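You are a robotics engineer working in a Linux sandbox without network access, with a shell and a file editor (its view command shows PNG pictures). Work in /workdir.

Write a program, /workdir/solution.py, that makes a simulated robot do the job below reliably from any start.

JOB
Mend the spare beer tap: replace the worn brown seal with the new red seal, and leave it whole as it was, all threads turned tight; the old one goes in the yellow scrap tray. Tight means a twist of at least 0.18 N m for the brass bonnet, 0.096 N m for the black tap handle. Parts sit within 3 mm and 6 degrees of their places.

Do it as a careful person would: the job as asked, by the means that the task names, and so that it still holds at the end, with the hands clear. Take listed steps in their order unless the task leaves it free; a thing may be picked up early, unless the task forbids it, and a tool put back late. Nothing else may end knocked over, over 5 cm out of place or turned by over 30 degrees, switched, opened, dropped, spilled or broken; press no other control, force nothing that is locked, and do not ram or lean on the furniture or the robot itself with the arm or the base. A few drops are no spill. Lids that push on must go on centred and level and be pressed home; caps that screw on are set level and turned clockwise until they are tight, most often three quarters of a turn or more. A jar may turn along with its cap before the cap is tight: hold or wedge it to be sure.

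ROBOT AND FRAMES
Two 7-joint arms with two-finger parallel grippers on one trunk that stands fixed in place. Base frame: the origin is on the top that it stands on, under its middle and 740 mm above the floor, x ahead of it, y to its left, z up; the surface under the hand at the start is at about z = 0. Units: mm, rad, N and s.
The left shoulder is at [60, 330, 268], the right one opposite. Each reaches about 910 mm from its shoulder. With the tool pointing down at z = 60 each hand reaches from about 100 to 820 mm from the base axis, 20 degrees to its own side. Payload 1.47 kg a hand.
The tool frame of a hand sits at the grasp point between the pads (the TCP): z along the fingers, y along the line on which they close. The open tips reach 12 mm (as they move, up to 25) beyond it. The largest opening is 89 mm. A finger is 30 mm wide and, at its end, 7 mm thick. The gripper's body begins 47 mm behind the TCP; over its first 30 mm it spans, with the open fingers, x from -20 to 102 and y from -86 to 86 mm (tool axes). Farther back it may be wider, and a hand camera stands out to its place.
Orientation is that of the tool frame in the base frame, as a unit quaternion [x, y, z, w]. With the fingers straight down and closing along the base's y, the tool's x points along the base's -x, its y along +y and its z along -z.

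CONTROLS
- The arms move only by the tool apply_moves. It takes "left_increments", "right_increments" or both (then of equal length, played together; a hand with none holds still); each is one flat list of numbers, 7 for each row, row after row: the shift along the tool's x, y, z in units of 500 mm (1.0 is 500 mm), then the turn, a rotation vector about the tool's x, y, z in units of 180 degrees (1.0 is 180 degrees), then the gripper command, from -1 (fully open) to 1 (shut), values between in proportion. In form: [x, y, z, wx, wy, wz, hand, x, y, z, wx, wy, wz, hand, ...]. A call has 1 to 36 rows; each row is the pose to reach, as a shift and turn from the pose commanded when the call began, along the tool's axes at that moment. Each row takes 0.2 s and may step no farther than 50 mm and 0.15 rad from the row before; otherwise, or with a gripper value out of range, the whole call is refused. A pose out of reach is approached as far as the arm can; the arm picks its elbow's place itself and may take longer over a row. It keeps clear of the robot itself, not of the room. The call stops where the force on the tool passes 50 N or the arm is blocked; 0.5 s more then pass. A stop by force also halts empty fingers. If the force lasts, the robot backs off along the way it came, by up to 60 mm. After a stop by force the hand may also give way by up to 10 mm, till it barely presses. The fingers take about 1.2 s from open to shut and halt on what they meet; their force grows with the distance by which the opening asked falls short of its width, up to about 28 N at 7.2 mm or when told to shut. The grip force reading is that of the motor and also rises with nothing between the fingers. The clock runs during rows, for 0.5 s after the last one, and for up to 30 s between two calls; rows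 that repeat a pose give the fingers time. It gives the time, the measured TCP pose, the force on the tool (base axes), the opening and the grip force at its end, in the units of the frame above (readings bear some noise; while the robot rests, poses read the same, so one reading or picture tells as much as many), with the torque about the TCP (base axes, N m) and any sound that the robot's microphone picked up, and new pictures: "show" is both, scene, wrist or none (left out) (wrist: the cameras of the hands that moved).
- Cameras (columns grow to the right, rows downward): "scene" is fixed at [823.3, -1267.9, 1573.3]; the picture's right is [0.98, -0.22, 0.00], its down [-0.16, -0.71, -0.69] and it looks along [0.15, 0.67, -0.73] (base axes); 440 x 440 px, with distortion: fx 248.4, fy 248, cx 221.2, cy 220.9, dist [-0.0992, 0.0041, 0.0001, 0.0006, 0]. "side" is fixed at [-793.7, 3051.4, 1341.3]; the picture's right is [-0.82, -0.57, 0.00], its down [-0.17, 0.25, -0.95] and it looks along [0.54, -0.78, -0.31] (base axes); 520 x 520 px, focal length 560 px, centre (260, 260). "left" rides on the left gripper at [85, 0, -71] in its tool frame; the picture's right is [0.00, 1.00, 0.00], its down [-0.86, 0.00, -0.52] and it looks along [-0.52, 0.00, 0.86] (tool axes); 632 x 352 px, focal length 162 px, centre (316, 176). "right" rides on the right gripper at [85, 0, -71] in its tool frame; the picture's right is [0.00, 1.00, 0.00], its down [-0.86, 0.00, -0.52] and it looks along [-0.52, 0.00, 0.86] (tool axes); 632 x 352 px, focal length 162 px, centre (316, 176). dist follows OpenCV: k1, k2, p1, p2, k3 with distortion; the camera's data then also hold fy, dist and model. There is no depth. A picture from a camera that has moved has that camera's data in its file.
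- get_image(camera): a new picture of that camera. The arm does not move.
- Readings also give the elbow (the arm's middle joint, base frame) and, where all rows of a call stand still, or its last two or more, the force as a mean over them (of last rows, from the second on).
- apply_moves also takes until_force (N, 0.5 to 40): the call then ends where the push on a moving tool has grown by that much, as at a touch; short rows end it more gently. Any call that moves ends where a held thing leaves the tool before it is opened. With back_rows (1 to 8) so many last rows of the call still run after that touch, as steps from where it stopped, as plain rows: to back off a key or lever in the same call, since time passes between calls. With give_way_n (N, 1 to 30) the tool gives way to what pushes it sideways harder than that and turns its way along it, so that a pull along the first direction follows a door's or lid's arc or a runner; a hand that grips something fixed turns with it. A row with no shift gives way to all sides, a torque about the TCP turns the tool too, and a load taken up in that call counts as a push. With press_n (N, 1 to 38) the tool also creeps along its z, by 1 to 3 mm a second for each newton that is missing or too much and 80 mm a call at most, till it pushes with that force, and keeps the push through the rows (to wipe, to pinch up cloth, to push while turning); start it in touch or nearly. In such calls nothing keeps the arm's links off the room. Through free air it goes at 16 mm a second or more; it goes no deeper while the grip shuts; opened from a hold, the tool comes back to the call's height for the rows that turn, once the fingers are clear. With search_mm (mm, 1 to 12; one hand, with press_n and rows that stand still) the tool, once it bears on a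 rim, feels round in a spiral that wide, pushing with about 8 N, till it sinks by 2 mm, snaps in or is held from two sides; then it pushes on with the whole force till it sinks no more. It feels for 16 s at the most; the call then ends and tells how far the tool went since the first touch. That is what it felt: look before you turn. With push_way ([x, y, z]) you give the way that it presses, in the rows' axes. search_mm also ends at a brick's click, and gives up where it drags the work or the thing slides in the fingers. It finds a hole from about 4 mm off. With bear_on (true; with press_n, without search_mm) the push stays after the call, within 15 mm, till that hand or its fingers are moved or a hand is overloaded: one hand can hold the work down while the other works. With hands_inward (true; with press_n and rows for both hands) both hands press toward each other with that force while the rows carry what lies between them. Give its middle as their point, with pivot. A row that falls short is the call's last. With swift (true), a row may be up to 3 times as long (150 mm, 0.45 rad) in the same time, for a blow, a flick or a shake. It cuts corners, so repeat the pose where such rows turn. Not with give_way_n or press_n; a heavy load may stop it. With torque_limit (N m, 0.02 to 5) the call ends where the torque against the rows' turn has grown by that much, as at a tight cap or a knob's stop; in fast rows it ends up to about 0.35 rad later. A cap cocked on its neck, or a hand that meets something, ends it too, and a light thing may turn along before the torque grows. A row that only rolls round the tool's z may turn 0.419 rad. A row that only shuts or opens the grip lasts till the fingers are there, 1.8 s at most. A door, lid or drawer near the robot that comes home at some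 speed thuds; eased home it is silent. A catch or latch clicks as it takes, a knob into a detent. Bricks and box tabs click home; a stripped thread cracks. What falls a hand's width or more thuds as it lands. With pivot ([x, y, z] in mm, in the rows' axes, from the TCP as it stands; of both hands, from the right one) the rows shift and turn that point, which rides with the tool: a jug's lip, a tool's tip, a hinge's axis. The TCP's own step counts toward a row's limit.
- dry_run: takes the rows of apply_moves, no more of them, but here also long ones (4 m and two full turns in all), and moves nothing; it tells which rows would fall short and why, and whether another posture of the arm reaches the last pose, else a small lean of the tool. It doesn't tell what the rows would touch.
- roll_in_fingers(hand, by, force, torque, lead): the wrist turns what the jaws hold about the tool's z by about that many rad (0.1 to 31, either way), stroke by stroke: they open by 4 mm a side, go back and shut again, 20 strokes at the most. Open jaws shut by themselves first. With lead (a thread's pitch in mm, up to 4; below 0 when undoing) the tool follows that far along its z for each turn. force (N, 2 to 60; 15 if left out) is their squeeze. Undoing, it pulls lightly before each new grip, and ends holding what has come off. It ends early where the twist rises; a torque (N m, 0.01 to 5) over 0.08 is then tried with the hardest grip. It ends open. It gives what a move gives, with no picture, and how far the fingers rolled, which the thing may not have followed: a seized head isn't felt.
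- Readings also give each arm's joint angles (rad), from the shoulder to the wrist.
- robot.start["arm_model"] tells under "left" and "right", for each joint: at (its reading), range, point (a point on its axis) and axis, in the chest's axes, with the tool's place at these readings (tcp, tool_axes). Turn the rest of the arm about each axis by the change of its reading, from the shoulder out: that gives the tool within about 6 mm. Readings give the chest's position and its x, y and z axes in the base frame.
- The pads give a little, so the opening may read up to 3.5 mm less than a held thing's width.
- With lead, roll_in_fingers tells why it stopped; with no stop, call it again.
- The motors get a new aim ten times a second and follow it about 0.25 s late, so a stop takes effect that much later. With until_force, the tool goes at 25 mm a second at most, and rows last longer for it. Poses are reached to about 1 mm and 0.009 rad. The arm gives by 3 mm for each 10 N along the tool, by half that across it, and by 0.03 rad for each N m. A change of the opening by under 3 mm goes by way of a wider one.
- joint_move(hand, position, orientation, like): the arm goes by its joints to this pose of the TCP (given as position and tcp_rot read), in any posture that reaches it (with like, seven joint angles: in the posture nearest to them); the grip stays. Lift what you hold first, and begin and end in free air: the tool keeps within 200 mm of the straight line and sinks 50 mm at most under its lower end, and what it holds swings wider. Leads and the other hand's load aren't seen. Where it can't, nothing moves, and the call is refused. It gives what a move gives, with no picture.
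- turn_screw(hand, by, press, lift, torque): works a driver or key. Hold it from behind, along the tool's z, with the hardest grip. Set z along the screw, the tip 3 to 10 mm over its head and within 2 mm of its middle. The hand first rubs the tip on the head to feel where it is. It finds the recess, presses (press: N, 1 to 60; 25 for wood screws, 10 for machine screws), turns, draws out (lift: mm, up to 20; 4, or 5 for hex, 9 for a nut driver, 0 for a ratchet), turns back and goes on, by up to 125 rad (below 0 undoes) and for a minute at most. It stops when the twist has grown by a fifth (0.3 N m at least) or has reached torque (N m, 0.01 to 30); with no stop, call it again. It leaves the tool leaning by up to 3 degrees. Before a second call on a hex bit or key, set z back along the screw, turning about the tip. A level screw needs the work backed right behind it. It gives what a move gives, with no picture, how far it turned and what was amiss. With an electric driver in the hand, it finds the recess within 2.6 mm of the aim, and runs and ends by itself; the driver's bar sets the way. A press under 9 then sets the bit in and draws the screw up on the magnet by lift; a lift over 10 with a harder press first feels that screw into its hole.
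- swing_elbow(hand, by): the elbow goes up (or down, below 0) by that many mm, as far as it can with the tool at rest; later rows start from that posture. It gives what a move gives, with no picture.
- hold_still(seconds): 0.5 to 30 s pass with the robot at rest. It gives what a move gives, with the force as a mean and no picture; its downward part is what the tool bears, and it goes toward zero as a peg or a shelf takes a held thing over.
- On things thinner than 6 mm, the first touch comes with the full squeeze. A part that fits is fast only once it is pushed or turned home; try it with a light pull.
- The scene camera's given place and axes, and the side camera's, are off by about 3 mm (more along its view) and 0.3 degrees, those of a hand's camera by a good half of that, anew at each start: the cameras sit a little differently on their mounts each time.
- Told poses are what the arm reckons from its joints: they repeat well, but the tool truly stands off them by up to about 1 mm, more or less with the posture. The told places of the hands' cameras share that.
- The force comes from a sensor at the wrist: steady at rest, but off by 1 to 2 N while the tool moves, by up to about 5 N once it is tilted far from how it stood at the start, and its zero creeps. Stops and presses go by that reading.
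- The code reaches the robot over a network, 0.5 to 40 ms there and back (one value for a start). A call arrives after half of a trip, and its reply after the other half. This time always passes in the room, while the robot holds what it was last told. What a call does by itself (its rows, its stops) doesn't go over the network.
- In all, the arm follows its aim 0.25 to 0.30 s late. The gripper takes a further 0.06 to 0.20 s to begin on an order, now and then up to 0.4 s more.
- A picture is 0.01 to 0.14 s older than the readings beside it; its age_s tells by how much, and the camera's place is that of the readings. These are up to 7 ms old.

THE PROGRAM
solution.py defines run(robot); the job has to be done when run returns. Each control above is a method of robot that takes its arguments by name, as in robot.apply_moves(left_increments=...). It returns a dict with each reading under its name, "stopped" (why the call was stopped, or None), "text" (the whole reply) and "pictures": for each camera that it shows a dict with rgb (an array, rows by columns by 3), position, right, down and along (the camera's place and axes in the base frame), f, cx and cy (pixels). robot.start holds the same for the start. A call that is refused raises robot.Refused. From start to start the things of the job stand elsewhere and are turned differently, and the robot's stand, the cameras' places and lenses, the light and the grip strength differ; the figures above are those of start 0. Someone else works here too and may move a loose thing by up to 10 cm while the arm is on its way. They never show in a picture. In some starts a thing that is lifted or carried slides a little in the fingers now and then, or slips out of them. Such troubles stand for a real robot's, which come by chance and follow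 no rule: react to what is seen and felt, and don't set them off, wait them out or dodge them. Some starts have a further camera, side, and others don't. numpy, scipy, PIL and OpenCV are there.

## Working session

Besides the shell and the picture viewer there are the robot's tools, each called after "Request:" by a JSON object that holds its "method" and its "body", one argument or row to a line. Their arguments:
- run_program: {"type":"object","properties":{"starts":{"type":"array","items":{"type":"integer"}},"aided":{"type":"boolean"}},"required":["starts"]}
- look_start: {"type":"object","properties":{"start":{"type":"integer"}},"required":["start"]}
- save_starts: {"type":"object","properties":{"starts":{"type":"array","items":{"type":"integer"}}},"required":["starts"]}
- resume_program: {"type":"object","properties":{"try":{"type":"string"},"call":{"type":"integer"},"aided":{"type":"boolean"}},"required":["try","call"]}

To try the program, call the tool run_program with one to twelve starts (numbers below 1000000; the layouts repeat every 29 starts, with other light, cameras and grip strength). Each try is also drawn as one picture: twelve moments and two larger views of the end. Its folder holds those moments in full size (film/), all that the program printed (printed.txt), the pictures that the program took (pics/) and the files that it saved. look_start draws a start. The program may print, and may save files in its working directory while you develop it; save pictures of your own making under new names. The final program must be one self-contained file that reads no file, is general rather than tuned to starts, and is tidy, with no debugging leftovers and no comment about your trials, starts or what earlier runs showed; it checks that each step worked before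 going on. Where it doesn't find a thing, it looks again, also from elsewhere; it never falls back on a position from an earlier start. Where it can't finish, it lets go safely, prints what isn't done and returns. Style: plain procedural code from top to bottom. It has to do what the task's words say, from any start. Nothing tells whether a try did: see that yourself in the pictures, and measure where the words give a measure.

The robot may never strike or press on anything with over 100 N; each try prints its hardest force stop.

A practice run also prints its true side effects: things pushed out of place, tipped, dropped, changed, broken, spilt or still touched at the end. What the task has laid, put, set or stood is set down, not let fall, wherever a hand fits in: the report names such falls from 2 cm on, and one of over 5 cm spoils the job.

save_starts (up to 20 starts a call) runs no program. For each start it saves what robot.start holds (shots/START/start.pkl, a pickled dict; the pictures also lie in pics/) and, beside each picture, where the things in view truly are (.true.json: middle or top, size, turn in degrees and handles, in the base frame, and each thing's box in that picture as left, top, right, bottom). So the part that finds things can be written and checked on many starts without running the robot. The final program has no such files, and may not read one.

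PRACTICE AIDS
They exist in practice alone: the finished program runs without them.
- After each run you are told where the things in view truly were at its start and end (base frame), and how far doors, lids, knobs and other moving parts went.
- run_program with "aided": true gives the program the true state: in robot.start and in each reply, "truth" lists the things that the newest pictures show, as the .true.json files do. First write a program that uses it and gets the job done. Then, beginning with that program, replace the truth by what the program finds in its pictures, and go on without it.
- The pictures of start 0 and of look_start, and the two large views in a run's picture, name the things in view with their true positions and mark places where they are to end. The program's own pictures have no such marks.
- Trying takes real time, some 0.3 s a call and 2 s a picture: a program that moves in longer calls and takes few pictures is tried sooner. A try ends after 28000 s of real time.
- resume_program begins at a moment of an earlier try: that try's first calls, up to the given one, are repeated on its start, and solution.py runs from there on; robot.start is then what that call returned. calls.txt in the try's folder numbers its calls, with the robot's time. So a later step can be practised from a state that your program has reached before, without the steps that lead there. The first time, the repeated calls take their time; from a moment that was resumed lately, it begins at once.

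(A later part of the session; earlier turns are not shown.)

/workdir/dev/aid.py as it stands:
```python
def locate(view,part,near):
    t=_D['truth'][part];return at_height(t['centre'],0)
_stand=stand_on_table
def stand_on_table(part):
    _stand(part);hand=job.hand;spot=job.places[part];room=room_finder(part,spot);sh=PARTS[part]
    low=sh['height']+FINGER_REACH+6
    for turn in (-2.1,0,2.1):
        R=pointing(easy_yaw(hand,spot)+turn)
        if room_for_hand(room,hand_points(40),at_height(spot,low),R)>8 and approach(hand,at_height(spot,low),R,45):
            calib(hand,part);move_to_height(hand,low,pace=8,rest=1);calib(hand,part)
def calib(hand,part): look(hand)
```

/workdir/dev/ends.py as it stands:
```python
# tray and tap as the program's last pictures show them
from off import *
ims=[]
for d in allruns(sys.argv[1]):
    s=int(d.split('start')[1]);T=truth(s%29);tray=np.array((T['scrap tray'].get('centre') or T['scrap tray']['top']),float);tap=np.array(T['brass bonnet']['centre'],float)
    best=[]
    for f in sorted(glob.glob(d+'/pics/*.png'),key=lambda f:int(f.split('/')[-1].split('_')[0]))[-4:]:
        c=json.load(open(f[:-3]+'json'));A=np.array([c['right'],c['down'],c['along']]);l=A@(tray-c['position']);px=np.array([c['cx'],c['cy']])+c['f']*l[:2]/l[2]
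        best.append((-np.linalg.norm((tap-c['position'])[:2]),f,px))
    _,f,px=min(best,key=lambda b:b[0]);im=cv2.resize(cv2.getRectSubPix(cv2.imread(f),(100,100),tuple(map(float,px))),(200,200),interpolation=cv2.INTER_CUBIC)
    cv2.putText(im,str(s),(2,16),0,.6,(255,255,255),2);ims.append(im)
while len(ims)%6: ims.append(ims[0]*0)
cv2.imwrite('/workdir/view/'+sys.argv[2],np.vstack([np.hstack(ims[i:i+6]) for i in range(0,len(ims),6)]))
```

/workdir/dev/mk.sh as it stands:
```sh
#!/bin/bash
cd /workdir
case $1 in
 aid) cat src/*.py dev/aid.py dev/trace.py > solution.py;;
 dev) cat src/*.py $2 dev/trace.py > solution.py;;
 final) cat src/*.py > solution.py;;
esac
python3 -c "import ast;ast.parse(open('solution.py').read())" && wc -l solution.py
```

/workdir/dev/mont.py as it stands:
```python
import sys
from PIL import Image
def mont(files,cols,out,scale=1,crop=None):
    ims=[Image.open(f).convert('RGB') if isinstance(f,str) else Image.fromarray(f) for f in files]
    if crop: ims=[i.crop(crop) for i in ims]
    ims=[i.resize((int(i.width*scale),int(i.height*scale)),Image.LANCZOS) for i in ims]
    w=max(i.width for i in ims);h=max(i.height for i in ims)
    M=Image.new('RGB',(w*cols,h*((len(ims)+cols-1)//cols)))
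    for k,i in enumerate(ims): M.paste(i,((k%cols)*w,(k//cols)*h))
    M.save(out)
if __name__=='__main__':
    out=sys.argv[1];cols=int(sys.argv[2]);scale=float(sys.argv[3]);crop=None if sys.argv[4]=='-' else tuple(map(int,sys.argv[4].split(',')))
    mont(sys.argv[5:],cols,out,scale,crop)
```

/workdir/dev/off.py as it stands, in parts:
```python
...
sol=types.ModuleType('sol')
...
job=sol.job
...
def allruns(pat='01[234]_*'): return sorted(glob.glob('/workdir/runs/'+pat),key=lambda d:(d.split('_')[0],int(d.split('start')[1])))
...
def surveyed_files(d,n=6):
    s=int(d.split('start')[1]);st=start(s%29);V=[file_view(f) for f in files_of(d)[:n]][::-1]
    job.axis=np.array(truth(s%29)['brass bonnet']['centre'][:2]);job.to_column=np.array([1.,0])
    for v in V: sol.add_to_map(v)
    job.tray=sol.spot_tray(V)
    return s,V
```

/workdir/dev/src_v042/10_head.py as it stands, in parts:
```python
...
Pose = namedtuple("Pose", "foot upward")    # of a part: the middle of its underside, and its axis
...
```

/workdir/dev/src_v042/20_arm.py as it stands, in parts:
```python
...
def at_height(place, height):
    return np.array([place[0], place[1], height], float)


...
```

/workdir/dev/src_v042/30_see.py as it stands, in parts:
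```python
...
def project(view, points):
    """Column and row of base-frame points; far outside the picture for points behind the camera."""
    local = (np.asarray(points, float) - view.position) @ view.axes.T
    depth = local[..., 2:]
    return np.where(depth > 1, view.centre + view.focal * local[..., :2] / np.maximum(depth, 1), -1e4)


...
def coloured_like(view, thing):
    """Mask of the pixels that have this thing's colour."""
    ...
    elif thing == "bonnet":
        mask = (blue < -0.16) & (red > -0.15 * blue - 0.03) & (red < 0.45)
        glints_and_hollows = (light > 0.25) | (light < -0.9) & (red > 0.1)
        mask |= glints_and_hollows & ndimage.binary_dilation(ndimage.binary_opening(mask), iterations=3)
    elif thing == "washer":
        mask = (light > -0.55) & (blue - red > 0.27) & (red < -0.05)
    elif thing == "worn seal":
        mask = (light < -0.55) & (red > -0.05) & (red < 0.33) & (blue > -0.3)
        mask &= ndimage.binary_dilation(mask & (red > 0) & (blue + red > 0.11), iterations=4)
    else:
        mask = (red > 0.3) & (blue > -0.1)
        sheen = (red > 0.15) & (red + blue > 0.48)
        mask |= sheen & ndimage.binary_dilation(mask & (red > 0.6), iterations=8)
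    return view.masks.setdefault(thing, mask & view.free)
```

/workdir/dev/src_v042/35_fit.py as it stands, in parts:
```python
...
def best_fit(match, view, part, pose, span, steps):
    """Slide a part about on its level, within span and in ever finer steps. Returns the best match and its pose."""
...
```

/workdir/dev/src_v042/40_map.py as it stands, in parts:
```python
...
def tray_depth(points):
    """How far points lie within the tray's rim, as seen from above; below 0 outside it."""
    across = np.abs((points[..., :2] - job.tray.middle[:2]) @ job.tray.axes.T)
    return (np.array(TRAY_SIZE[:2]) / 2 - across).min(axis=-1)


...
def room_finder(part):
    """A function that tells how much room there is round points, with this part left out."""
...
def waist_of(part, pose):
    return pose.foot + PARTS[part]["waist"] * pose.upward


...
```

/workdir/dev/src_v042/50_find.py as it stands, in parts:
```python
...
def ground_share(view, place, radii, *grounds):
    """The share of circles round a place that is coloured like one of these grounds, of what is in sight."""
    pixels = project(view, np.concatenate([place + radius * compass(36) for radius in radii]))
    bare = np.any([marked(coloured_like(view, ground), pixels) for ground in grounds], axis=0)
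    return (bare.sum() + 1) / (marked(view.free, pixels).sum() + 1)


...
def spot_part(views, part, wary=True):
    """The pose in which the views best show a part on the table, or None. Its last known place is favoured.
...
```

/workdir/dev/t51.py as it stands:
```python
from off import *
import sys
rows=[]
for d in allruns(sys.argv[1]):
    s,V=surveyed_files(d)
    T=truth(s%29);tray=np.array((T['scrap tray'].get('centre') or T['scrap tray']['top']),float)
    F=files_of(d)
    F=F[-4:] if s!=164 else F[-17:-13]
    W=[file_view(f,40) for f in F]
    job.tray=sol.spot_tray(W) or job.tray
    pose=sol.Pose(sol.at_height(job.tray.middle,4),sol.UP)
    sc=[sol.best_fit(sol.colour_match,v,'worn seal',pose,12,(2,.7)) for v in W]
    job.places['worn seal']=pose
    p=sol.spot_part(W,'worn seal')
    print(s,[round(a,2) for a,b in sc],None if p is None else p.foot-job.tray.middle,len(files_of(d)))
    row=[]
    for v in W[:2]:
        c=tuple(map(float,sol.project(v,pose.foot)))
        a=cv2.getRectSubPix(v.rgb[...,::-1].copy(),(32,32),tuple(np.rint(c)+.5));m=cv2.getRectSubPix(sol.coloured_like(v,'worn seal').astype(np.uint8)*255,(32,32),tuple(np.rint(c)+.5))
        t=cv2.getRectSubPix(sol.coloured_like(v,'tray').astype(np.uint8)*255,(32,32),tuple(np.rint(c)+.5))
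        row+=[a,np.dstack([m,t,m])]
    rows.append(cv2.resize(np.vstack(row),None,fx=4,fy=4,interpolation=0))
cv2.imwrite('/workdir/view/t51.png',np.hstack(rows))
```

View /workdir/view/t51.png

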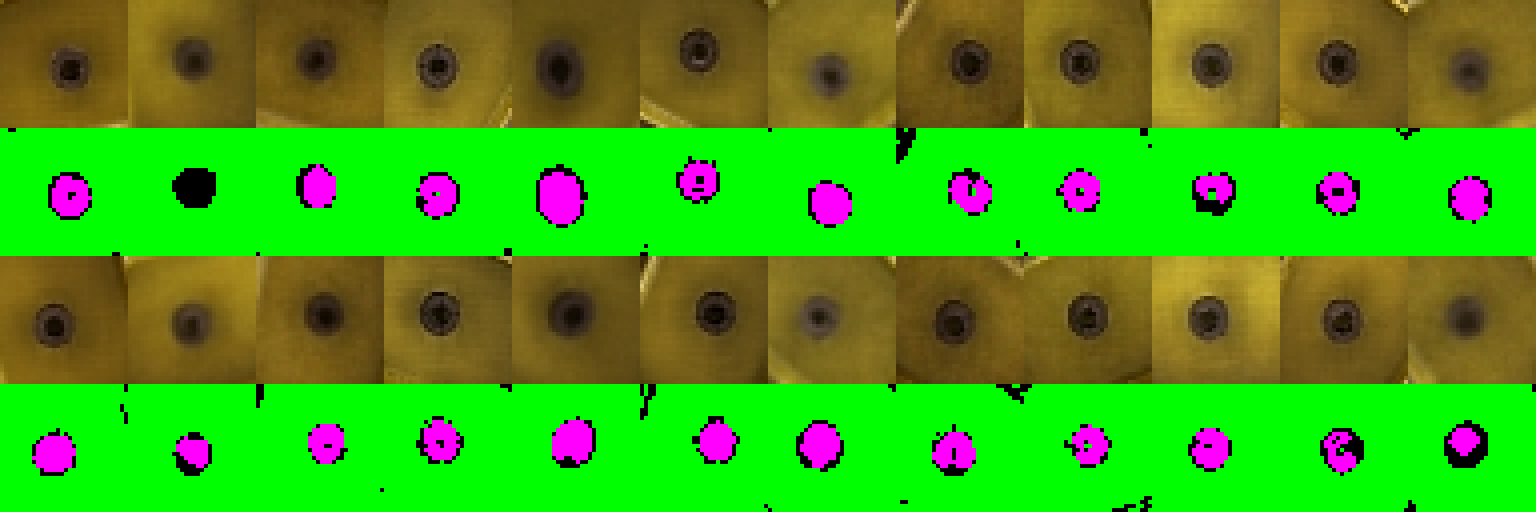

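```bash
cd /workdir/dev; python3 - <<'E'
p='/workdir/src/30_see.py'
s=open(p).read()
old="""        mask &= ndimage.binary_dilation(mask & (red > 0) & (blue + red > 0.11), iterations=4)
"""
new="""        amid_yellow = ndimage.binary_fill_holes(coloured_like(view, "tray"))
        mask &= amid_yellow | ndimage.binary_dilation(mask & (red > 0) & (blue + red > 0.11), iterations=4)
"""
assert old in s
open(p,'w').write(s.replace(old,new))
E
sed -i 's/round(a,2)/float(round(a,2))/' t51.py; python3 t51.py '028_*'; python3 t51.py '042_*'
cat > t52.py <<'E'
# false finds of the worn seal in views taken while it is still on the tap
from off import *
from multiprocessing import Pool
def one(d):
    s,V=surveyed_files(d)
    if job.tray is None: return s,'no tray'
    out=[]
    for dropped in (0,1):
        job.places['worn seal']=sol.Pose(sol.at_height(job.tray.middle,4),sol.UP)
        if dropped: job.dropped.add('worn seal');job.missing.add('worn seal')
        p=sol.spot_part(V[:4],'worn seal')
        out.append(None if p is None else (np.round(p.foot[:2]-job.axis).tolist(),round(float(sol.tray_depth(p.foot)))))
    return s,out
with Pool(8) as P:
    R=P.map(one,allruns('028_*')+allruns('042_*')+allruns('041_*')+allruns('031_*'))
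print(len(R),[r for r in R if r[1]!=[None,None]])
E
time python3 t52.py
```

```text
120 [0.97, 1.0, 1.0, 1.0] [0.02 0.66 0.  ] 496
121 [0.93, 0.95, 1.0, 1.0] [ 0.26 -2.1   0.  ] 46
122 [0.99, 1.0, 1.0, 0.98] [1.09 3.29 0.  ] 42
123 [1.0, 1.0, 1.0, 1.0] [-1.48 -5.94  0.  ] 46
124 [1.0, 0.99, 1.0, 1.0] [2.9  3.19 0.  ] 46
125 [0.99, 0.96, 0.97, 0.93] [ 3.1  -2.05  0.  ] 45
126 [1.0, 1.0, 1.0, 0.92] [0.32 0.47 0.  ] 46
127 [1.0, 1.0, 1.0, 1.0] [-4.17  0.25  0.  ] 52
128 [0.76, 0.0, 1.0, 0.0] [5.78 1.4  0.  ] 542
129 [0.93, 0.99, 1.0, 0.98] [-0.71 -0.12  0.  ] 42
130 [0.94, 0.98, 0.94, 0.86] [-2.56  0.6   0.  ] 42
131 [1.0, 1.0, 1.0, 1.0] [ 0.04 -0.05  0.  ] 42
163 [1.0, 1.0, 1.0, 1.0] [ 5.07 -0.15  0.  ] 42
164 [0.99, 0.83, 0.92, 0.97] [-0.02 -2.89  0.  ] 61
165 [1.0, 0.98, 0.81, 0.89] [-1.4  -2.34  0.  ] 42
166 [1.0, 1.0, 1.0, 0.98] [ 2.52 -2.53  0.  ] 42
167 [0.95, 1.0, 0.95, 0.99] [ 4.22 -1.04  0.  ] 46
168 [0.95, 1.0, 0.93, 0.97] [-4.66 -6.63  0.  ] 42
169 [1.0, 1.0, 1.0, 1.0] [ 4.42 -3.89  0.  ] 42
170 [1.0, 1.0, 1.0, 1.0] [-1.46  0.17  0.  ] 60
171 [1.0, 0.98, 1.0, 1.0] [ 2.83 -0.3   0.  ] 48
172 [1.0, 1.0, 1.0, 1.0] [0.98 2.91 0.  ] 42
173 [0.99, 1.0, 1.0, 1.0] [-0.02  0.08  0.  ] 42
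174 [1.0, 0.99, 1.0, 1.0] [ 2.2  -2.72  0.  ] 42
48 [(120, [None, ([-42.0, -203.0], -185)]), (121, [([-31.0, -244.0], -335), ([-28.0, -222.0], -314)]), (123, [None, ([-40.0, -218.0], -236)]), (124, [None, ([-26.0, -194.0], -326)]), (125, [None, ([-29.0, -121.0], -177)]), (126, [None, ([-32.0, -137.0], -118)]), (128, [None, ([-30.0, -106.0], -233)]), (129, [None, ([-102.0, 450.0], -188)]), (163, [None, ([-29.0, -104.0], -68)]), (165, [None, ([-40.0, -194.0], -262)]), (166, [None, ([-38.0, -197.0], -297)]), (169, [None, ([-47.0, -187.0], -215)]), (170, [None, ([-97.0, 380.0], -129)]), (171, [None, ([-31.0, -97.0], -149)]), (172, [None, ([-40.0, -95.0], -118)]), (173, [None, ([-101.0, -257.0], -371)]), (174, [None, ([-36.0, -151.0], -121)]), (141, [None, ([-42.0, -206.0], -324)]), (142, [None, ([-34.0, -237.0], -237)]), (143, [None, ([-41.0, -205.0], -220)]), (144, [None, ([-24.0, -173.0], -259)]), (145, [None, ([-32.0, -213.0], -182)]), (146, [None, ([-31.0, -101.0], -225)]), (148, [None, ([-38.0, -108.0], -173)]), (149, [None, ([-20.0, -241.0], -229)]), (150, [None, ([-41.0, -101.0], -195)]), (120, [None, ([-40.0, -188.0], -173)]), (128, [None, ([-29.0, -186.0], -313)]), (132, [None, ([-30.0, -179.0], -282)]), (133, [None, ([-101.0, 369.0], -187)]), (134, [None, ([-34.0, -102.0], -69)]), (135, [None, ([-41.0, -162.0], -178)]), (136, [None, ([-39.0, -125.0], -193)]), (137, [None, ([-31.0, -146.0], -254)]), (138, [None, ([-39.0, -109.0], -236)]), (139, [None, ([-37.0, -220.0], -339)]), (140, [None, ([-39.0, -132.0], -165)]), (141, [None, ([-35.0, -203.0], -321)])]
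real	0m39.962s
user	1m17.847s
sys	0m0.895s
```

```bash
cd /workdir; grep -l "worn seal" runs/*/printed.txt | while read f; do echo "$f: $(grep 'worn seal' $f | cut -c1-90 | sort | uniq -c | tr '\n' ';' | tr -s ' ')"; done | grep -v "Not done" | tail -40; ls dev/*.py | tr '\n' ' '
```

```text
runs/031_start141/printed.txt:  1 carry("worn seal", lay_in_tray);
runs/042_start164/printed.txt:  1 Trying again: the worn seal is not to be seen where it was.;
dev/aid.py dev/an.py dev/drag.py dev/drop.py dev/ds.py dev/ds2.py dev/e1.py dev/e2.py dev/e20.py dev/e21.py dev/e22.py dev/e23.py dev/e24.py dev/e25.py dev/e26.py dev/e27.py dev/e28.py dev/e29.py dev/e3.py dev/e30.py dev/e31.py dev/e32.py dev/e33.py dev/e34.py dev/e35.py dev/e36.py dev/e4.py dev/e5.py dev/e6.py dev/e7.py dev/e8.py dev/e9.py dev/ed.py dev/ends.py dev/force_wall.py dev/leaf.py dev/lib.py dev/mont.py dev/off.py dev/ov.py dev/res120.py dev/res128.py dev/res66.py dev/solution_v020.py dev/solution_v028.py dev/solution_v042.py dev/summ.py dev/t1.py dev/t10.py dev/t11.py dev/t12.py dev/t13.py dev/t14.py dev/t15.py dev/t16.py dev/t17.py dev/t18.py dev/t19.py dev/t2.py dev/t20.py dev/t21.py dev/t22.py dev/t23.py dev/t24.py dev/t25.py dev/t26.py dev/t27.py dev/t28.py dev/t29.py dev/t3.py dev/t30.py dev/t31.py dev/t32.py dev/t33.py dev/t34.py dev/t35.py dev/t36.py dev/t37.py dev/t38.py dev/t39.py dev/t4.py dev/t40.py dev/t41.py dev/t42.py dev/t43.py dev/t44.py dev/t45.py dev/t46.py dev/t5.py dev/t50.py dev/t51.py dev/t52.py dev/t6.py dev/t7.py dev/t8.py dev/t9.py dev/trace.py dev/x1.py dev/x2.py 
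```

```bash
cd /workdir/dev; cat > t53.py <<'E'
from off import *
ims=[]
for d in allruns('042_*')+allruns('028_start12[19]')+allruns('031_start133'):
    s,V=surveyed_files(d)
    job.places['worn seal']=sol.Pose(sol.at_height(job.tray.middle,4),sol.UP)
    job.dropped.add('worn seal');job.missing.add('worn seal')
    p=sol.spot_part(V[:4],'worn seal')
    if p is None: continue
    sc=[sol.best_fit(sol.colour_match,v,'worn seal',p,12,(2,.7)) for v in V[:4]]
    i=int(np.argmax([a for a,b in sc]));v=V[i];p=sc[i][1]
    print(s,[float(round(a,2)) for a,b in sc],p.upward,sol.ground_share(v,sol.at_height(p.foot,0),(28,40),'table','tray'),sol.room_finder('worn seal')(sol.at_height(sol.waist_of('worn seal',p),10)[None]))
    c=tuple(np.rint(sol.project(v,p.foot))+.5)
    a=cv2.getRectSubPix(v.rgb[...,::-1].copy(),(64,64),c);m=cv2.getRectSubPix(sol.coloured_like(v,'worn seal').astype(np.uint8)*255,(64,64),c)
    ims.append(cv2.resize(np.vstack([a,np.dstack([m]*3)]),None,fx=2.5,fy=2.5,interpolation=0))
cv2.imwrite('/workdir/view/t53.png',np.hstack(ims))
E
python3 t53.py
```

```text
163 [0.7, 0.61, 0.58, 0.84] [-1.  0.  0.] 0.6712328767123288 [3.66]
165 [0.7, 0.48, 0.5, 0.78] [1. 0. 0.] 0.4657534246575342 [3.66]
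166 [0.89, 0.92, 0.81, 0.47] [1. 0. 0.] 0.4520547945205479 [6.]
169 [0.58, 0.9, 0.65, 0.88] [1. 0. 0.] 0.4931506849315068 [3.66]
170 [0.49, 0.0, 0.77, 0.92] [ 0.26 -0.97  0.  ] 0.7808219178082192 [-2.]
171 [0.0, 0.45, 0.88, 0.53] [-1.  0.  0.] 0.6712328767123288 [6.]
172 [0.61, 0.61, 0.88, 0.64] [1. 0. 0.] 0.6164383561643836 [3.66]
173 [0.82, 0.32, 0.8, 0.0] [ 0.99 -0.13  0.  ] 0.6027397260273972 [14.]
174 [0.52, 0.89, 0.78, 0.77] [1. 0. 0.] 0.1506849315068493 [2.]
121 [0.82, 0.88, 0.72, 0.0] [1. 0. 0.] 0.5205479452054794 [6.94]
129 [0.0, 0.0, 0.7, 0.25] [ 0.13 -0.99  0.  ] 0.7894736842105263 [2.]
133 [0.0, 0.0, 0.85, 0.0] [ 0.5  -0.87  0.  ] 0.7534246575342466 [6.]
```

View /workdir/view/t53.png

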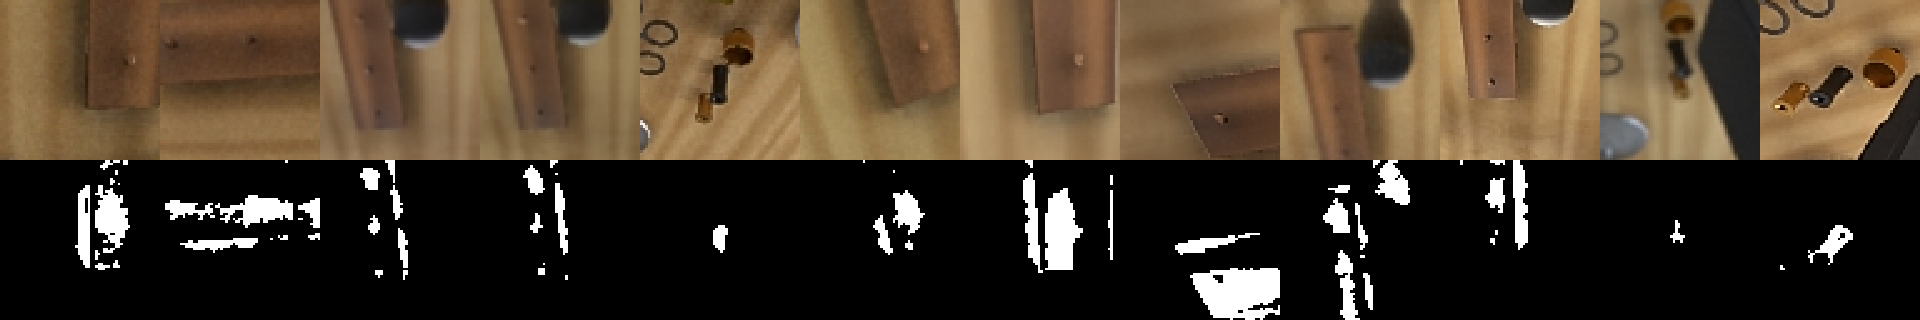

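```bash
cd /workdir; cat runs/0{19,2[0-9],31,41,42}_*/printed.txt | grep -o "the [a-z ]* slipped" | sort | uniq -c; ls -d runs/0{19,2[0-9],31,41,42}_* | wc -l; cat dev/drop.py; cat dev/t31.py
```

```text
     28 the bonnet slipped
      5 the new seal slipped
     11 the washer slipped
127


# ======== practice only: let go of parts on purpose, to exercise the recovery ========
_co=check_outcome
_S={'load':None,'left':2,'count':0,'rng':None}
def check_outcome(trouble):
    L=job.load
    if _S['rng'] is None: _S['rng']=np.random.default_rng(int(job.robot.start['pictures']['left']['rgb'].sum())%100003)
    rng=_S['rng']
    if L is not None and L is not _S['load']:
        _S['load']=L;_S['count']=int(rng.integers(1,6)) if rng.random()<{'bonnet':.6,'handle':.4}.get(L.part,.2) and _S['left'] else -1
    if L is not None and not trouble and tcp_height(L.hand)>80 and apart(measured(L.hand)[0],job.axis)>30:
        _S['count']-=1
        if _S['count']==0:
            _S['left']-=1;print('DROP',L.part,measured(L.hand)[0])
            for g in (-0.2,1): job.reading=job.robot.apply_moves(**{L.hand+'_increments':[0,0,0,0,0,0,g]})
    _co(trouble)
from off import *
import re
for d in allruns(sys.argv[1]):
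    try: T=open(d+'/trace.txt').readlines()[:1500]
    except: continue
    s=int(d.split('start')[1]);ax=np.array(truth(s%29)['brass bonnet']['centre'][:2])
    for i,l in enumerate(T):
        m=re.search(r'##### .*the (.*) slipped out',l)
        if m:
            p=[re.search(r'(\S+) (\[.*?\]) e',x) for x in T[i-4:i]];p=[x for x in p if x][-2]
            own=any('DROP' in x for x in T[i-8:i])
            t=[x for x in T[i:] if 'PIC' in x and m[1]+':' in x and 'true' in x][:1]
            if t:
                t=re.search(r'true (\[.*?\]) yaw \S+ tilt (\S+)',t[0]);t=((np.array(eval(t[1]))-[*ax,0]).astype(int).tolist(),t[2])
            print(d.split('/')[-1],'own' if own else 'REAL',m[1],p[1].split('/')[-1],(np.array(eval(p[2]))-[*ax,0]).astype(int).tolist(),'->',t)
```

```bash
cd /workdir; dev/mk.sh final; cp solution.py dev/solution_v043.py; rm -rf dev/src_v043; cp -r src dev/src_v043
```

```text
1560 solution.py
```

Request:
{"method": "run_program", "body": {
  "starts": [175,176,177,178,179,180,181,182,183,184,185,186]
}}

```text
start 175: the program ran to its end; ended at 730 s after 403 calls; force stops 0; side effects: none; picture: runs/043_start175/film.png
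truly, at the start (base frame, mm): new red seal middle [328.0, 114.0, 4.0], turned 89.0 degrees; brass bonnet middle [330.0, -110.0, 114.0], turned -90.0 degrees; black tap handle middle [330.0, -110.0, 186.0], turned -90.0 degrees; scrap tray top [476.0, 43.0, 4.0], turned -66.0 degrees
truly, at the end (base frame, mm): brass bonnet middle [330.0, -110.0, 114.0], turned -50.0 degrees; black tap handle middle [330.0, -110.0, 186.0], turned -30.0 degrees; worn brown seal middle [476.0, 44.0, 8.0], turned -77.0 degrees; scrap tray top [476.0, 43.0, 4.0], turned -66.0 degrees; clear globe middle [230.0, -710.0, 46.0], turned -90.0 degrees; blue salt shaker middle [230.0, 605.0, 32.0], turned -90.0 degrees; silver top ring middle [40.0, -710.0, 6.0], turned -90.0 degrees; red vendor lid middle [230.0, -885.0, 16.0], turned -90.0 degrees; pulp egg flat middle [320.0, 730.0, 9.0], turned -90.0 degrees; peanut vendor leaflet middle [459.0, -800.0, 133.0], turned -90.0 degrees; black gasket middle [40.0, -885.0, 4.0], turned -90.0 degrees
The bonnet is tight: it bore 0.39 N m.
The handle is tight: it bore 0.21 N m.
The tap is mended.

start 176: the program ran to its end; ended at 690 s after 391 calls; force stops 0; side effects: none; picture: runs/043_start176/film.png
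truly, at the start (base frame, mm): new red seal middle [394.0, 39.0, 4.0], turned 112.0 degrees; brass bonnet middle [280.0, -60.0, 114.0], turned -90.0 degrees; black tap handle middle [280.0, -60.0, 186.0], turned -90.0 degrees; scrap tray top [223.0, 78.0, 4.0], turned -56.0 degrees; beer tap leaflet middle [530.0, -272.0, 133.0], turned -90.0 degrees; peg board middle [210.0, -235.0, 10.0], turned -90.0 degrees
truly, at the end (base frame, mm): brass bonnet middle [280.0, -60.0, 114.0], turned -43.0 degrees; black tap handle middle [280.0, -60.0, 186.0], turned -30.0 degrees; worn brown seal middle [226.0, 78.0, 8.0], turned -60.0 degrees; scrap tray top [223.0, 78.0, 4.0], turned -56.0 degrees; clear globe middle [180.0, -660.0, 46.0], turned -90.0 degrees; blue salt shaker middle [180.0, 655.0, 32.0], turned -90.0 degrees; peanut vendor leaflet middle [409.0, -750.0, 133.0], turned -90.0 degrees; red vendor lid middle [180.0, -835.0, 16.0], turned -90.0 degrees; boiled egg middle [338.0, 746.0, 35.0], turned -90.0 degrees; pulp egg flat middle [270.0, 780.0, 9.0], turned -90.0 degrees; silver top ring middle [-10.0, -660.0, 6.0], turned -90.0 degrees; black gasket middle [-10.0, -835.0, 4.0], turned -90.0 degrees
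The bonnet is tight: it bore 0.37 N m.
The handle is tight: it bore 0.45 N m.
The tap is mended.

start 177: the program ran to its end; ended at 826 s after 454 calls; force stops 0; side effects: none; picture: runs/043_start177/film.png
truly, at the start (base frame, mm): new red seal middle [247.0, 132.0, 4.0], turned 33.0 degrees; brass bonnet middle [330.0, 40.0, 114.0], turned -90.0 degrees; black tap handle middle [330.0, 40.0, 186.0], turned -90.0 degrees; scrap tray top [396.0, 200.0, 4.0], turned 104.0 degrees; egg carrier middle [380.0, 410.0, 9.0], turned -90.0 degrees; brass salt holder middle [230.0, 345.0, 18.0], turned -90.0 degrees; beer tap leaflet middle [594.0, -175.0, 133.0], turned -86.0 degrees; yellow scrap tray middle [396.0, 200.0, 13.0], turned 104.0 degrees; long black stem middle [230.0, 420.0, 23.0], turned -90.0 degrees
truly, at the end (base frame, mm): brass bonnet middle [330.0, 40.0, 114.0], turned 46.0 degrees; black tap handle middle [330.0, 40.0, 186.0], turned -22.0 degrees; worn brown seal middle [399.0, 204.0, 8.0], turned -99.0 degrees; scrap tray top [397.0, 200.0, 4.0], turned 104.0 degrees; blue salt shaker middle [230.0, 755.0, 32.0], turned -90.0 degrees; red vendor lid middle [230.0, -735.0, 16.0], turned -90.0 degrees; clear globe middle [230.0, -560.0, 46.0], turned -90.0 degrees; black gasket middle [40.0, -735.0, 4.0], turned -90.0 degrees; peanut vendor leaflet middle [459.0, -650.0, 133.0], turned -90.0 degrees; boiled egg middle [388.0, 846.0, 35.0], turned -90.0 degrees; pulp egg flat middle [320.0, 880.0, 9.0], turned -90.0 degrees
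Trying again: the bonnet slipped out of the fingers.
Trying again: the bonnet does not lie as it was last seen.
Trying again: the bonnet does not lie as it was last seen.
Trying again: the bonnet needs a better grip for the tap.
The bonnet is tight: it bore 0.38 N m.
The handle is tight: it bore 0.26 N m.
The tap is mended.

start 178: the program ran to its end; ended at 696 s after 387 calls; force stops 0; side effects: none; picture: runs/043_start178/film.png
truly, at the start (base frame, mm): new red seal middle [278.0, 55.0, 4.0], turned -3.0 degrees; brass bonnet middle [280.0, -10.0, 114.0], turned -90.0 degrees; black tap handle middle [280.0, -10.0, 186.0], turned -90.0 degrees; scrap tray top [166.0, 11.0, 4.0], turned -169.0 degrees; beer tap leaflet middle [507.0, -175.0, 133.0], turned -84.0 degrees
truly, at the end (base frame, mm): new red seal middle [280.0, -10.0, 112.0], turned -111.0 degrees; brass bonnet middle [280.0, -10.0, 114.0], turned -42.0 degrees; black tap handle middle [280.0, -10.0, 186.0], turned -30.0 degrees; scrap tray top [166.0, 11.0, 4.0], turned -169.0 degrees; blue salt shaker middle [180.0, 705.0, 32.0], turned -90.0 degrees; clear globe middle [180.0, -610.0, 46.0], turned -90.0 degrees; red vendor lid middle [180.0, -785.0, 16.0], turned -90.0 degrees; peanut vendor leaflet middle [409.0, -700.0, 133.0], turned -90.0 degrees; boiled egg middle [338.0, 796.0, 35.0], turned -90.0 degrees; pulp egg flat middle [270.0, 830.0, 9.0], turned -90.0 degrees; black gasket middle [-10.0, -785.0, 4.0], turned -90.0 degrees; silver top ring middle [-10.0, -610.0, 6.0], turned -90.0 degrees
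The bonnet is tight: it bore 0.38 N m.
The handle is tight: it bore 0.21 N m.
The tap is mended.

start 179: the program ran to its end; ended at 699 s after 400 calls; force stops 0; side effects: none; picture: runs/043_start179/film.png
truly, at the start (base frame, mm): new red seal middle [391.0, 47.0, 4.0], turned -45.0 degrees; brass bonnet middle [330.0, -60.0, 114.0], turned -90.0 degrees; black tap handle middle [330.0, -60.0, 186.0], turned -90.0 degrees; scrap tray top [497.0, 93.0, 4.0], turned -87.0 degrees; beer tap leaflet middle [605.0, -231.0, 133.0], turned -92.0 degrees; peg board middle [260.0, -235.0, 10.0], turned -90.0 degrees
truly, at the end (base frame, mm): brass bonnet middle [330.0, -60.0, 114.0], turned -43.0 degrees; black tap handle middle [330.0, -60.0, 186.0], turned -31.0 degrees; worn brown seal middle [501.0, 90.0, 8.0], turned -91.0 degrees; scrap tray top [497.0, 93.0, 4.0], turned -87.0 degrees; clear globe middle [230.0, -660.0, 46.0], turned -90.0 degrees; blue salt shaker middle [230.0, 655.0, 32.0], turned -90.0 degrees; red vendor lid middle [230.0, -835.0, 16.0], turned -90.0 degrees; silver top ring middle [40.0, -660.0, 6.0], turned -90.0 degrees; black gasket middle [40.0, -835.0, 4.0], turned -90.0 degrees; pulp egg flat middle [320.0, 780.0, 9.0], turned -90.0 degrees; boiled egg middle [388.0, 746.0, 35.0], turned -90.0 degrees; peanut vendor leaflet middle [459.0, -750.0, 133.0], turned -90.0 degrees
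The bonnet is tight: it bore 0.38 N m.
The handle is tight: it bore 0.31 N m.
The tap is mended.

start 180: the program ran to its end; ended at 793 s after 449 calls; force stops 0; side effects: none; picture: runs/043_start180/film.png
truly, at the start (base frame, mm): new red seal middle [358.0, 237.0, 4.0], turned -6.0 degrees; brass bonnet middle [330.0, 90.0, 114.0], turned -90.0 degrees; black tap handle middle [330.0, 90.0, 186.0], turned -90.0 degrees; scrap tray top [207.0, 93.0, 4.0], turned -92.0 degrees; blue salt shaker middle [230.0, 805.0, 32.0], turned -90.0 degrees; egg stand foot middle [350.0, 670.0, 65.0], turned -90.0 degrees; short brass stem middle [230.0, 535.0, 17.0], turned -90.0 degrees
truly, at the end (base frame, mm): brass bonnet middle [330.0, 90.0, 114.0], turned -77.0 degrees; black tap handle middle [330.0, 90.0, 186.0], turned -35.0 degrees; worn brown seal middle [209.0, 93.0, 8.0], turned 66.0 degrees; scrap tray top [207.0, 93.0, 4.0], turned -92.0 degrees; blue salt shaker middle [230.0, 805.0, 32.0], turned -90.0 degrees; red vendor lid middle [230.0, -685.0, 16.0], turned -90.0 degrees; black gasket middle [40.0, -685.0, 4.0], turned -90.0 degrees; clear globe middle [230.0, -510.0, 46.0], turned -90.0 degrees; egg stand foot middle [350.0, 670.0, 65.0], turned -90.0 degrees
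Trying again: the washer slipped out of the fingers.
Trying again: the bonnet slipped out of the fingers.
The bonnet is tight: it bore 0.40 N m.
The handle is tight: it bore 0.22 N m.
The tap is mended.

start 181: the program ran to its end; ended at 795 s after 463 calls; force stops 0; side effects: none; picture: runs/043_start181/film.png
truly, at the start (base frame, mm): new red seal middle [290.0, 88.0, 4.0], turned -5.0 degrees; brass bonnet middle [330.0, 40.0, 114.0], turned -90.0 degrees; black tap handle middle [330.0, 40.0, 186.0], turned -90.0 degrees; scrap tray top [444.0, 181.0, 4.0], turned 111.0 degrees
truly, at the end (base frame, mm): brass bonnet middle [330.0, 40.0, 114.0], turned -43.0 degrees; black tap handle middle [330.0, 40.0, 186.0], turned -25.0 degrees; worn brown seal middle [446.0, 179.0, 8.0], turned -75.0 degrees; scrap tray top [444.0, 181.0, 4.0], turned 111.0 degrees; blue salt shaker middle [230.0, 755.0, 32.0], turned -90.0 degrees; red vendor lid middle [230.0, -735.0, 16.0], turned -90.0 degrees; clear globe middle [230.0, -560.0, 46.0], turned -90.0 degrees; black gasket middle [40.0, -735.0, 4.0], turned -90.0 degrees; peanut vendor leaflet middle [459.0, -650.0, 133.0], turned -90.0 degrees; boiled egg middle [388.0, 846.0, 35.0], turned -90.0 degrees; pulp egg flat middle [320.0, 880.0, 9.0], turned -90.0 degrees
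Trying again: the new seal needs a better grip for the tap.
Trying again: the new seal slipped out of the fingers.
The bonnet is tight: it bore 0.38 N m.
The handle is tight: it bore 0.34 N m.
The tap is mended.

start 182: the program ran to its end; ended at 818 s after 466 calls; force stops 0; side effects: none; picture: runs/043_start182/film.png
truly, at the start (base frame, mm): new red seal middle [180.0, 133.0, 4.0], turned -93.0 degrees; brass bonnet middle [280.0, 90.0, 114.0], turned -90.0 degrees; black tap handle middle [280.0, 90.0, 186.0], turned -90.0 degrees; scrap tray top [376.0, 277.0, 4.0], turned 138.0 degrees; beer tap leaflet middle [546.0, -81.0, 133.0], turned -89.0 degrees
truly, at the end (base frame, mm): brass bonnet middle [280.0, 90.0, 114.0], turned -53.0 degrees; black tap handle middle [280.0, 90.0, 186.0], turned -39.0 degrees; worn brown seal middle [380.0, 277.0, 8.0], turned -65.0 degrees; scrap tray top [376.0, 277.0, 4.0], turned 138.0 degrees; blue salt shaker middle [180.0, 805.0, 32.0], turned -90.0 degrees; red vendor lid middle [180.0, -685.0, 16.0], turned -90.0 degrees; egg stand foot middle [300.0, 670.0, 65.0], turned -90.0 degrees; peanut vendor leaflet middle [409.0, -600.0, 133.0], turned -90.0 degrees; clear globe middle [180.0, -510.0, 46.0], turned -90.0 degrees; boiled egg middle [338.0, 896.0, 35.0], turned -90.0 degrees; black gasket middle [-10.0, -685.0, 4.0], turned -90.0 degrees; pulp egg flat middle [270.0, 930.0, 9.0], turned -90.0 degrees
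Trying again: the washer slipped out of the fingers.
Trying again: the new seal is not to be seen where it was.
The bonnet is tight: it bore 0.38 N m.
The handle is tight: it bore 0.22 N m.
The tap is mended.

start 183: the program ran to its end; ended at 767 s after 431 calls; force stops 0; side effects: none; picture: runs/043_start183/film.png
truly, at the start (base frame, mm): new red seal middle [173.0, -23.0, 4.0], turned -145.0 degrees; brass bonnet middle [280.0, -10.0, 114.0], turned -90.0 degrees; black tap handle middle [280.0, -10.0, 186.0], turned -90.0 degrees; scrap tray top [260.0, 135.0, 4.0], turned 59.0 degrees; yellow scrap tray middle [260.0, 135.0, 13.0], turned 59.0 degrees; beer tap leaflet middle [529.0, -201.0, 133.0], turned -92.0 degrees
truly, at the end (base frame, mm): brass bonnet middle [280.0, -10.0, 114.0], turned 27.0 degrees; black tap handle middle [280.0, -10.0, 186.0], turned -32.0 degrees; worn brown seal middle [266.0, 136.0, 8.0], turned -101.0 degrees; scrap tray top [260.0, 135.0, 4.0], turned 59.0 degrees; blue salt shaker middle [180.0, 705.0, 32.0], turned -90.0 degrees; clear globe middle [180.0, -610.0, 46.0], turned -90.0 degrees; red vendor lid middle [180.0, -785.0, 16.0], turned -90.0 degrees; peanut vendor leaflet middle [409.0, -700.0, 133.0], turned -90.0 degrees; boiled egg middle [338.0, 796.0, 35.0], turned -90.0 degrees; pulp egg flat middle [270.0, 830.0, 9.0], turned -90.0 degrees; black gasket middle [-10.0, -785.0, 4.0], turned -90.0 degrees; silver top ring middle [-10.0, -610.0, 6.0], turned -90.0 degrees
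Trying again: the bonnet slipped out of the fingers.
The bonnet is tight: it bore 0.38 N m.
The handle is tight: it bore 0.29 N m.
The tap is mended.

start 184: the program ran to its end; ended at 766 s after 427 calls; force stops 0; side effects: none; picture: runs/043_start184/film.png
truly, at the start (base frame, mm): new red seal middle [320.0, -10.0, 4.0], turned 10.0 degrees; brass bonnet middle [330.0, 40.0, 114.0], turned -90.0 degrees; black tap handle middle [330.0, 40.0, 186.0], turned -90.0 degrees; scrap tray top [307.0, 124.0, 4.0], turned -141.0 degrees; yellow scrap tray middle [307.0, 124.0, 13.0], turned -141.0 degrees; brass salt holder middle [230.0, 345.0, 18.0], turned -90.0 degrees
truly, at the end (base frame, mm): new red seal middle [330.0, 40.0, 112.0], turned -106.0 degrees; brass bonnet middle [330.0, 40.0, 114.0], turned -44.0 degrees; black tap handle middle [330.0, 40.0, 186.0], turned -29.0 degrees; scrap tray top [308.0, 124.0, 4.0], turned -141.0 degrees; blue salt shaker middle [230.0, 755.0, 32.0], turned -90.0 degrees; red vendor lid middle [230.0, -735.0, 16.0], turned -90.0 degrees; clear globe middle [230.0, -560.0, 46.0], turned -90.0 degrees; black gasket middle [40.0, -735.0, 4.0], turned -90.0 degrees; boiled egg middle [388.0, 846.0, 35.0], turned -90.0 degrees; peanut vendor leaflet middle [459.0, -650.0, 133.0], turned -90.0 degrees; pulp egg flat middle [320.0, 880.0, 9.0], turned -90.0 degrees
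Trying again: the new seal needs a better grip for the tap.
The bonnet is tight: it bore 0.48 N m.
The handle is tight: it bore 0.43 N m.
The tap is mended.

start 185: the program ran to its end; ended at 693 s after 384 calls; force stops 0; side effects: none; picture: runs/043_start185/film.png
truly, at the start (base frame, mm): new red seal middle [354.0, 165.0, 4.0], turned -168.0 degrees; brass bonnet middle [330.0, 40.0, 114.0], turned -90.0 degrees; black tap handle middle [330.0, 40.0, 186.0], turned -90.0 degrees; scrap tray top [490.0, 163.0, 4.0], turned -124.0 degrees
truly, at the end (base frame, mm): brass bonnet middle [330.0, 40.0, 114.0], turned -43.0 degrees; black tap handle middle [330.0, 40.0, 186.0], turned -31.0 degrees; worn brown seal middle [491.0, 156.0, 8.0], turned -106.0 degrees; scrap tray top [491.0, 163.0, 4.0], turned -124.0 degrees; red vendor lid middle [230.0, -735.0, 16.0], turned -90.0 degrees; clear globe middle [230.0, -560.0, 46.0], turned -90.0 degrees; black gasket middle [40.0, -735.0, 4.0], turned -90.0 degrees; peanut vendor leaflet middle [459.0, -650.0, 133.0], turned -90.0 degrees; boiled egg middle [388.0, 846.0, 35.0], turned -90.0 degrees; pulp egg flat middle [320.0, 880.0, 9.0], turned -90.0 degrees
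The bonnet is tight: it bore 0.38 N m.
The handle is tight: it bore 0.44 N m.
The tap is mended.

start 186: the program ran to its end; ended at 686 s after 384 calls; force stops 0; side effects: none; picture: runs/043_start186/film.png
truly, at the start (base frame, mm): new red seal middle [214.0, -336.0, 4.0], turned -26.0 degrees; brass bonnet middle [330.0, -410.0, 114.0], turned -90.0 degrees; black tap handle middle [330.0, -410.0, 186.0], turned -90.0 degrees; scrap tray top [408.0, -230.0, 4.0], turned -175.0 degrees; long black stem middle [230.0, -30.0, 23.0], turned -90.0 degrees; brass salt holder middle [230.0, -105.0, 18.0], turned -90.0 degrees; egg carrier middle [380.0, -40.0, 9.0], turned -90.0 degrees; short brass stem middle [230.0, 35.0, 17.0], turned -90.0 degrees; yellow scrap tray middle [408.0, -230.0, 13.0], turned -175.0 degrees; egg stand foot middle [350.0, 170.0, 65.0], turned -90.0 degrees
truly, at the end (base frame, mm): new red seal middle [330.0, -410.0, 112.0], turned -23.0 degrees; brass bonnet middle [330.0, -410.0, 114.0], turned -44.0 degrees; black tap handle middle [330.0, -410.0, 186.0], turned -26.0 degrees; scrap tray top [408.0, -230.0, 4.0], turned -175.0 degrees; peg board middle [260.0, -585.0, 10.0], turned -90.0 degrees; clear globe middle [230.0, -1010.0, 46.0], turned -90.0 degrees
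Trying again: the new seal needs a better grip for the tap.
The bonnet is tight: it bore 0.39 N m.
The handle is tight: it bore 0.20 N m.
The tap is mended.
```

```bash
cd /workdir/dev; python3 ends.py '043_*' e043.png; ls ../runs/043_start177/film; cat ../runs/043_start177/calls.txt | wc -l
```

```text
00_0s.png
01_29s.png
02_69s.png
03_99s.png
04_144s.png
05_184s.png
06_273s.png
07_339s.png
08_465s.png
09_574s.png
10_747s.png
11_826s.png
454
```

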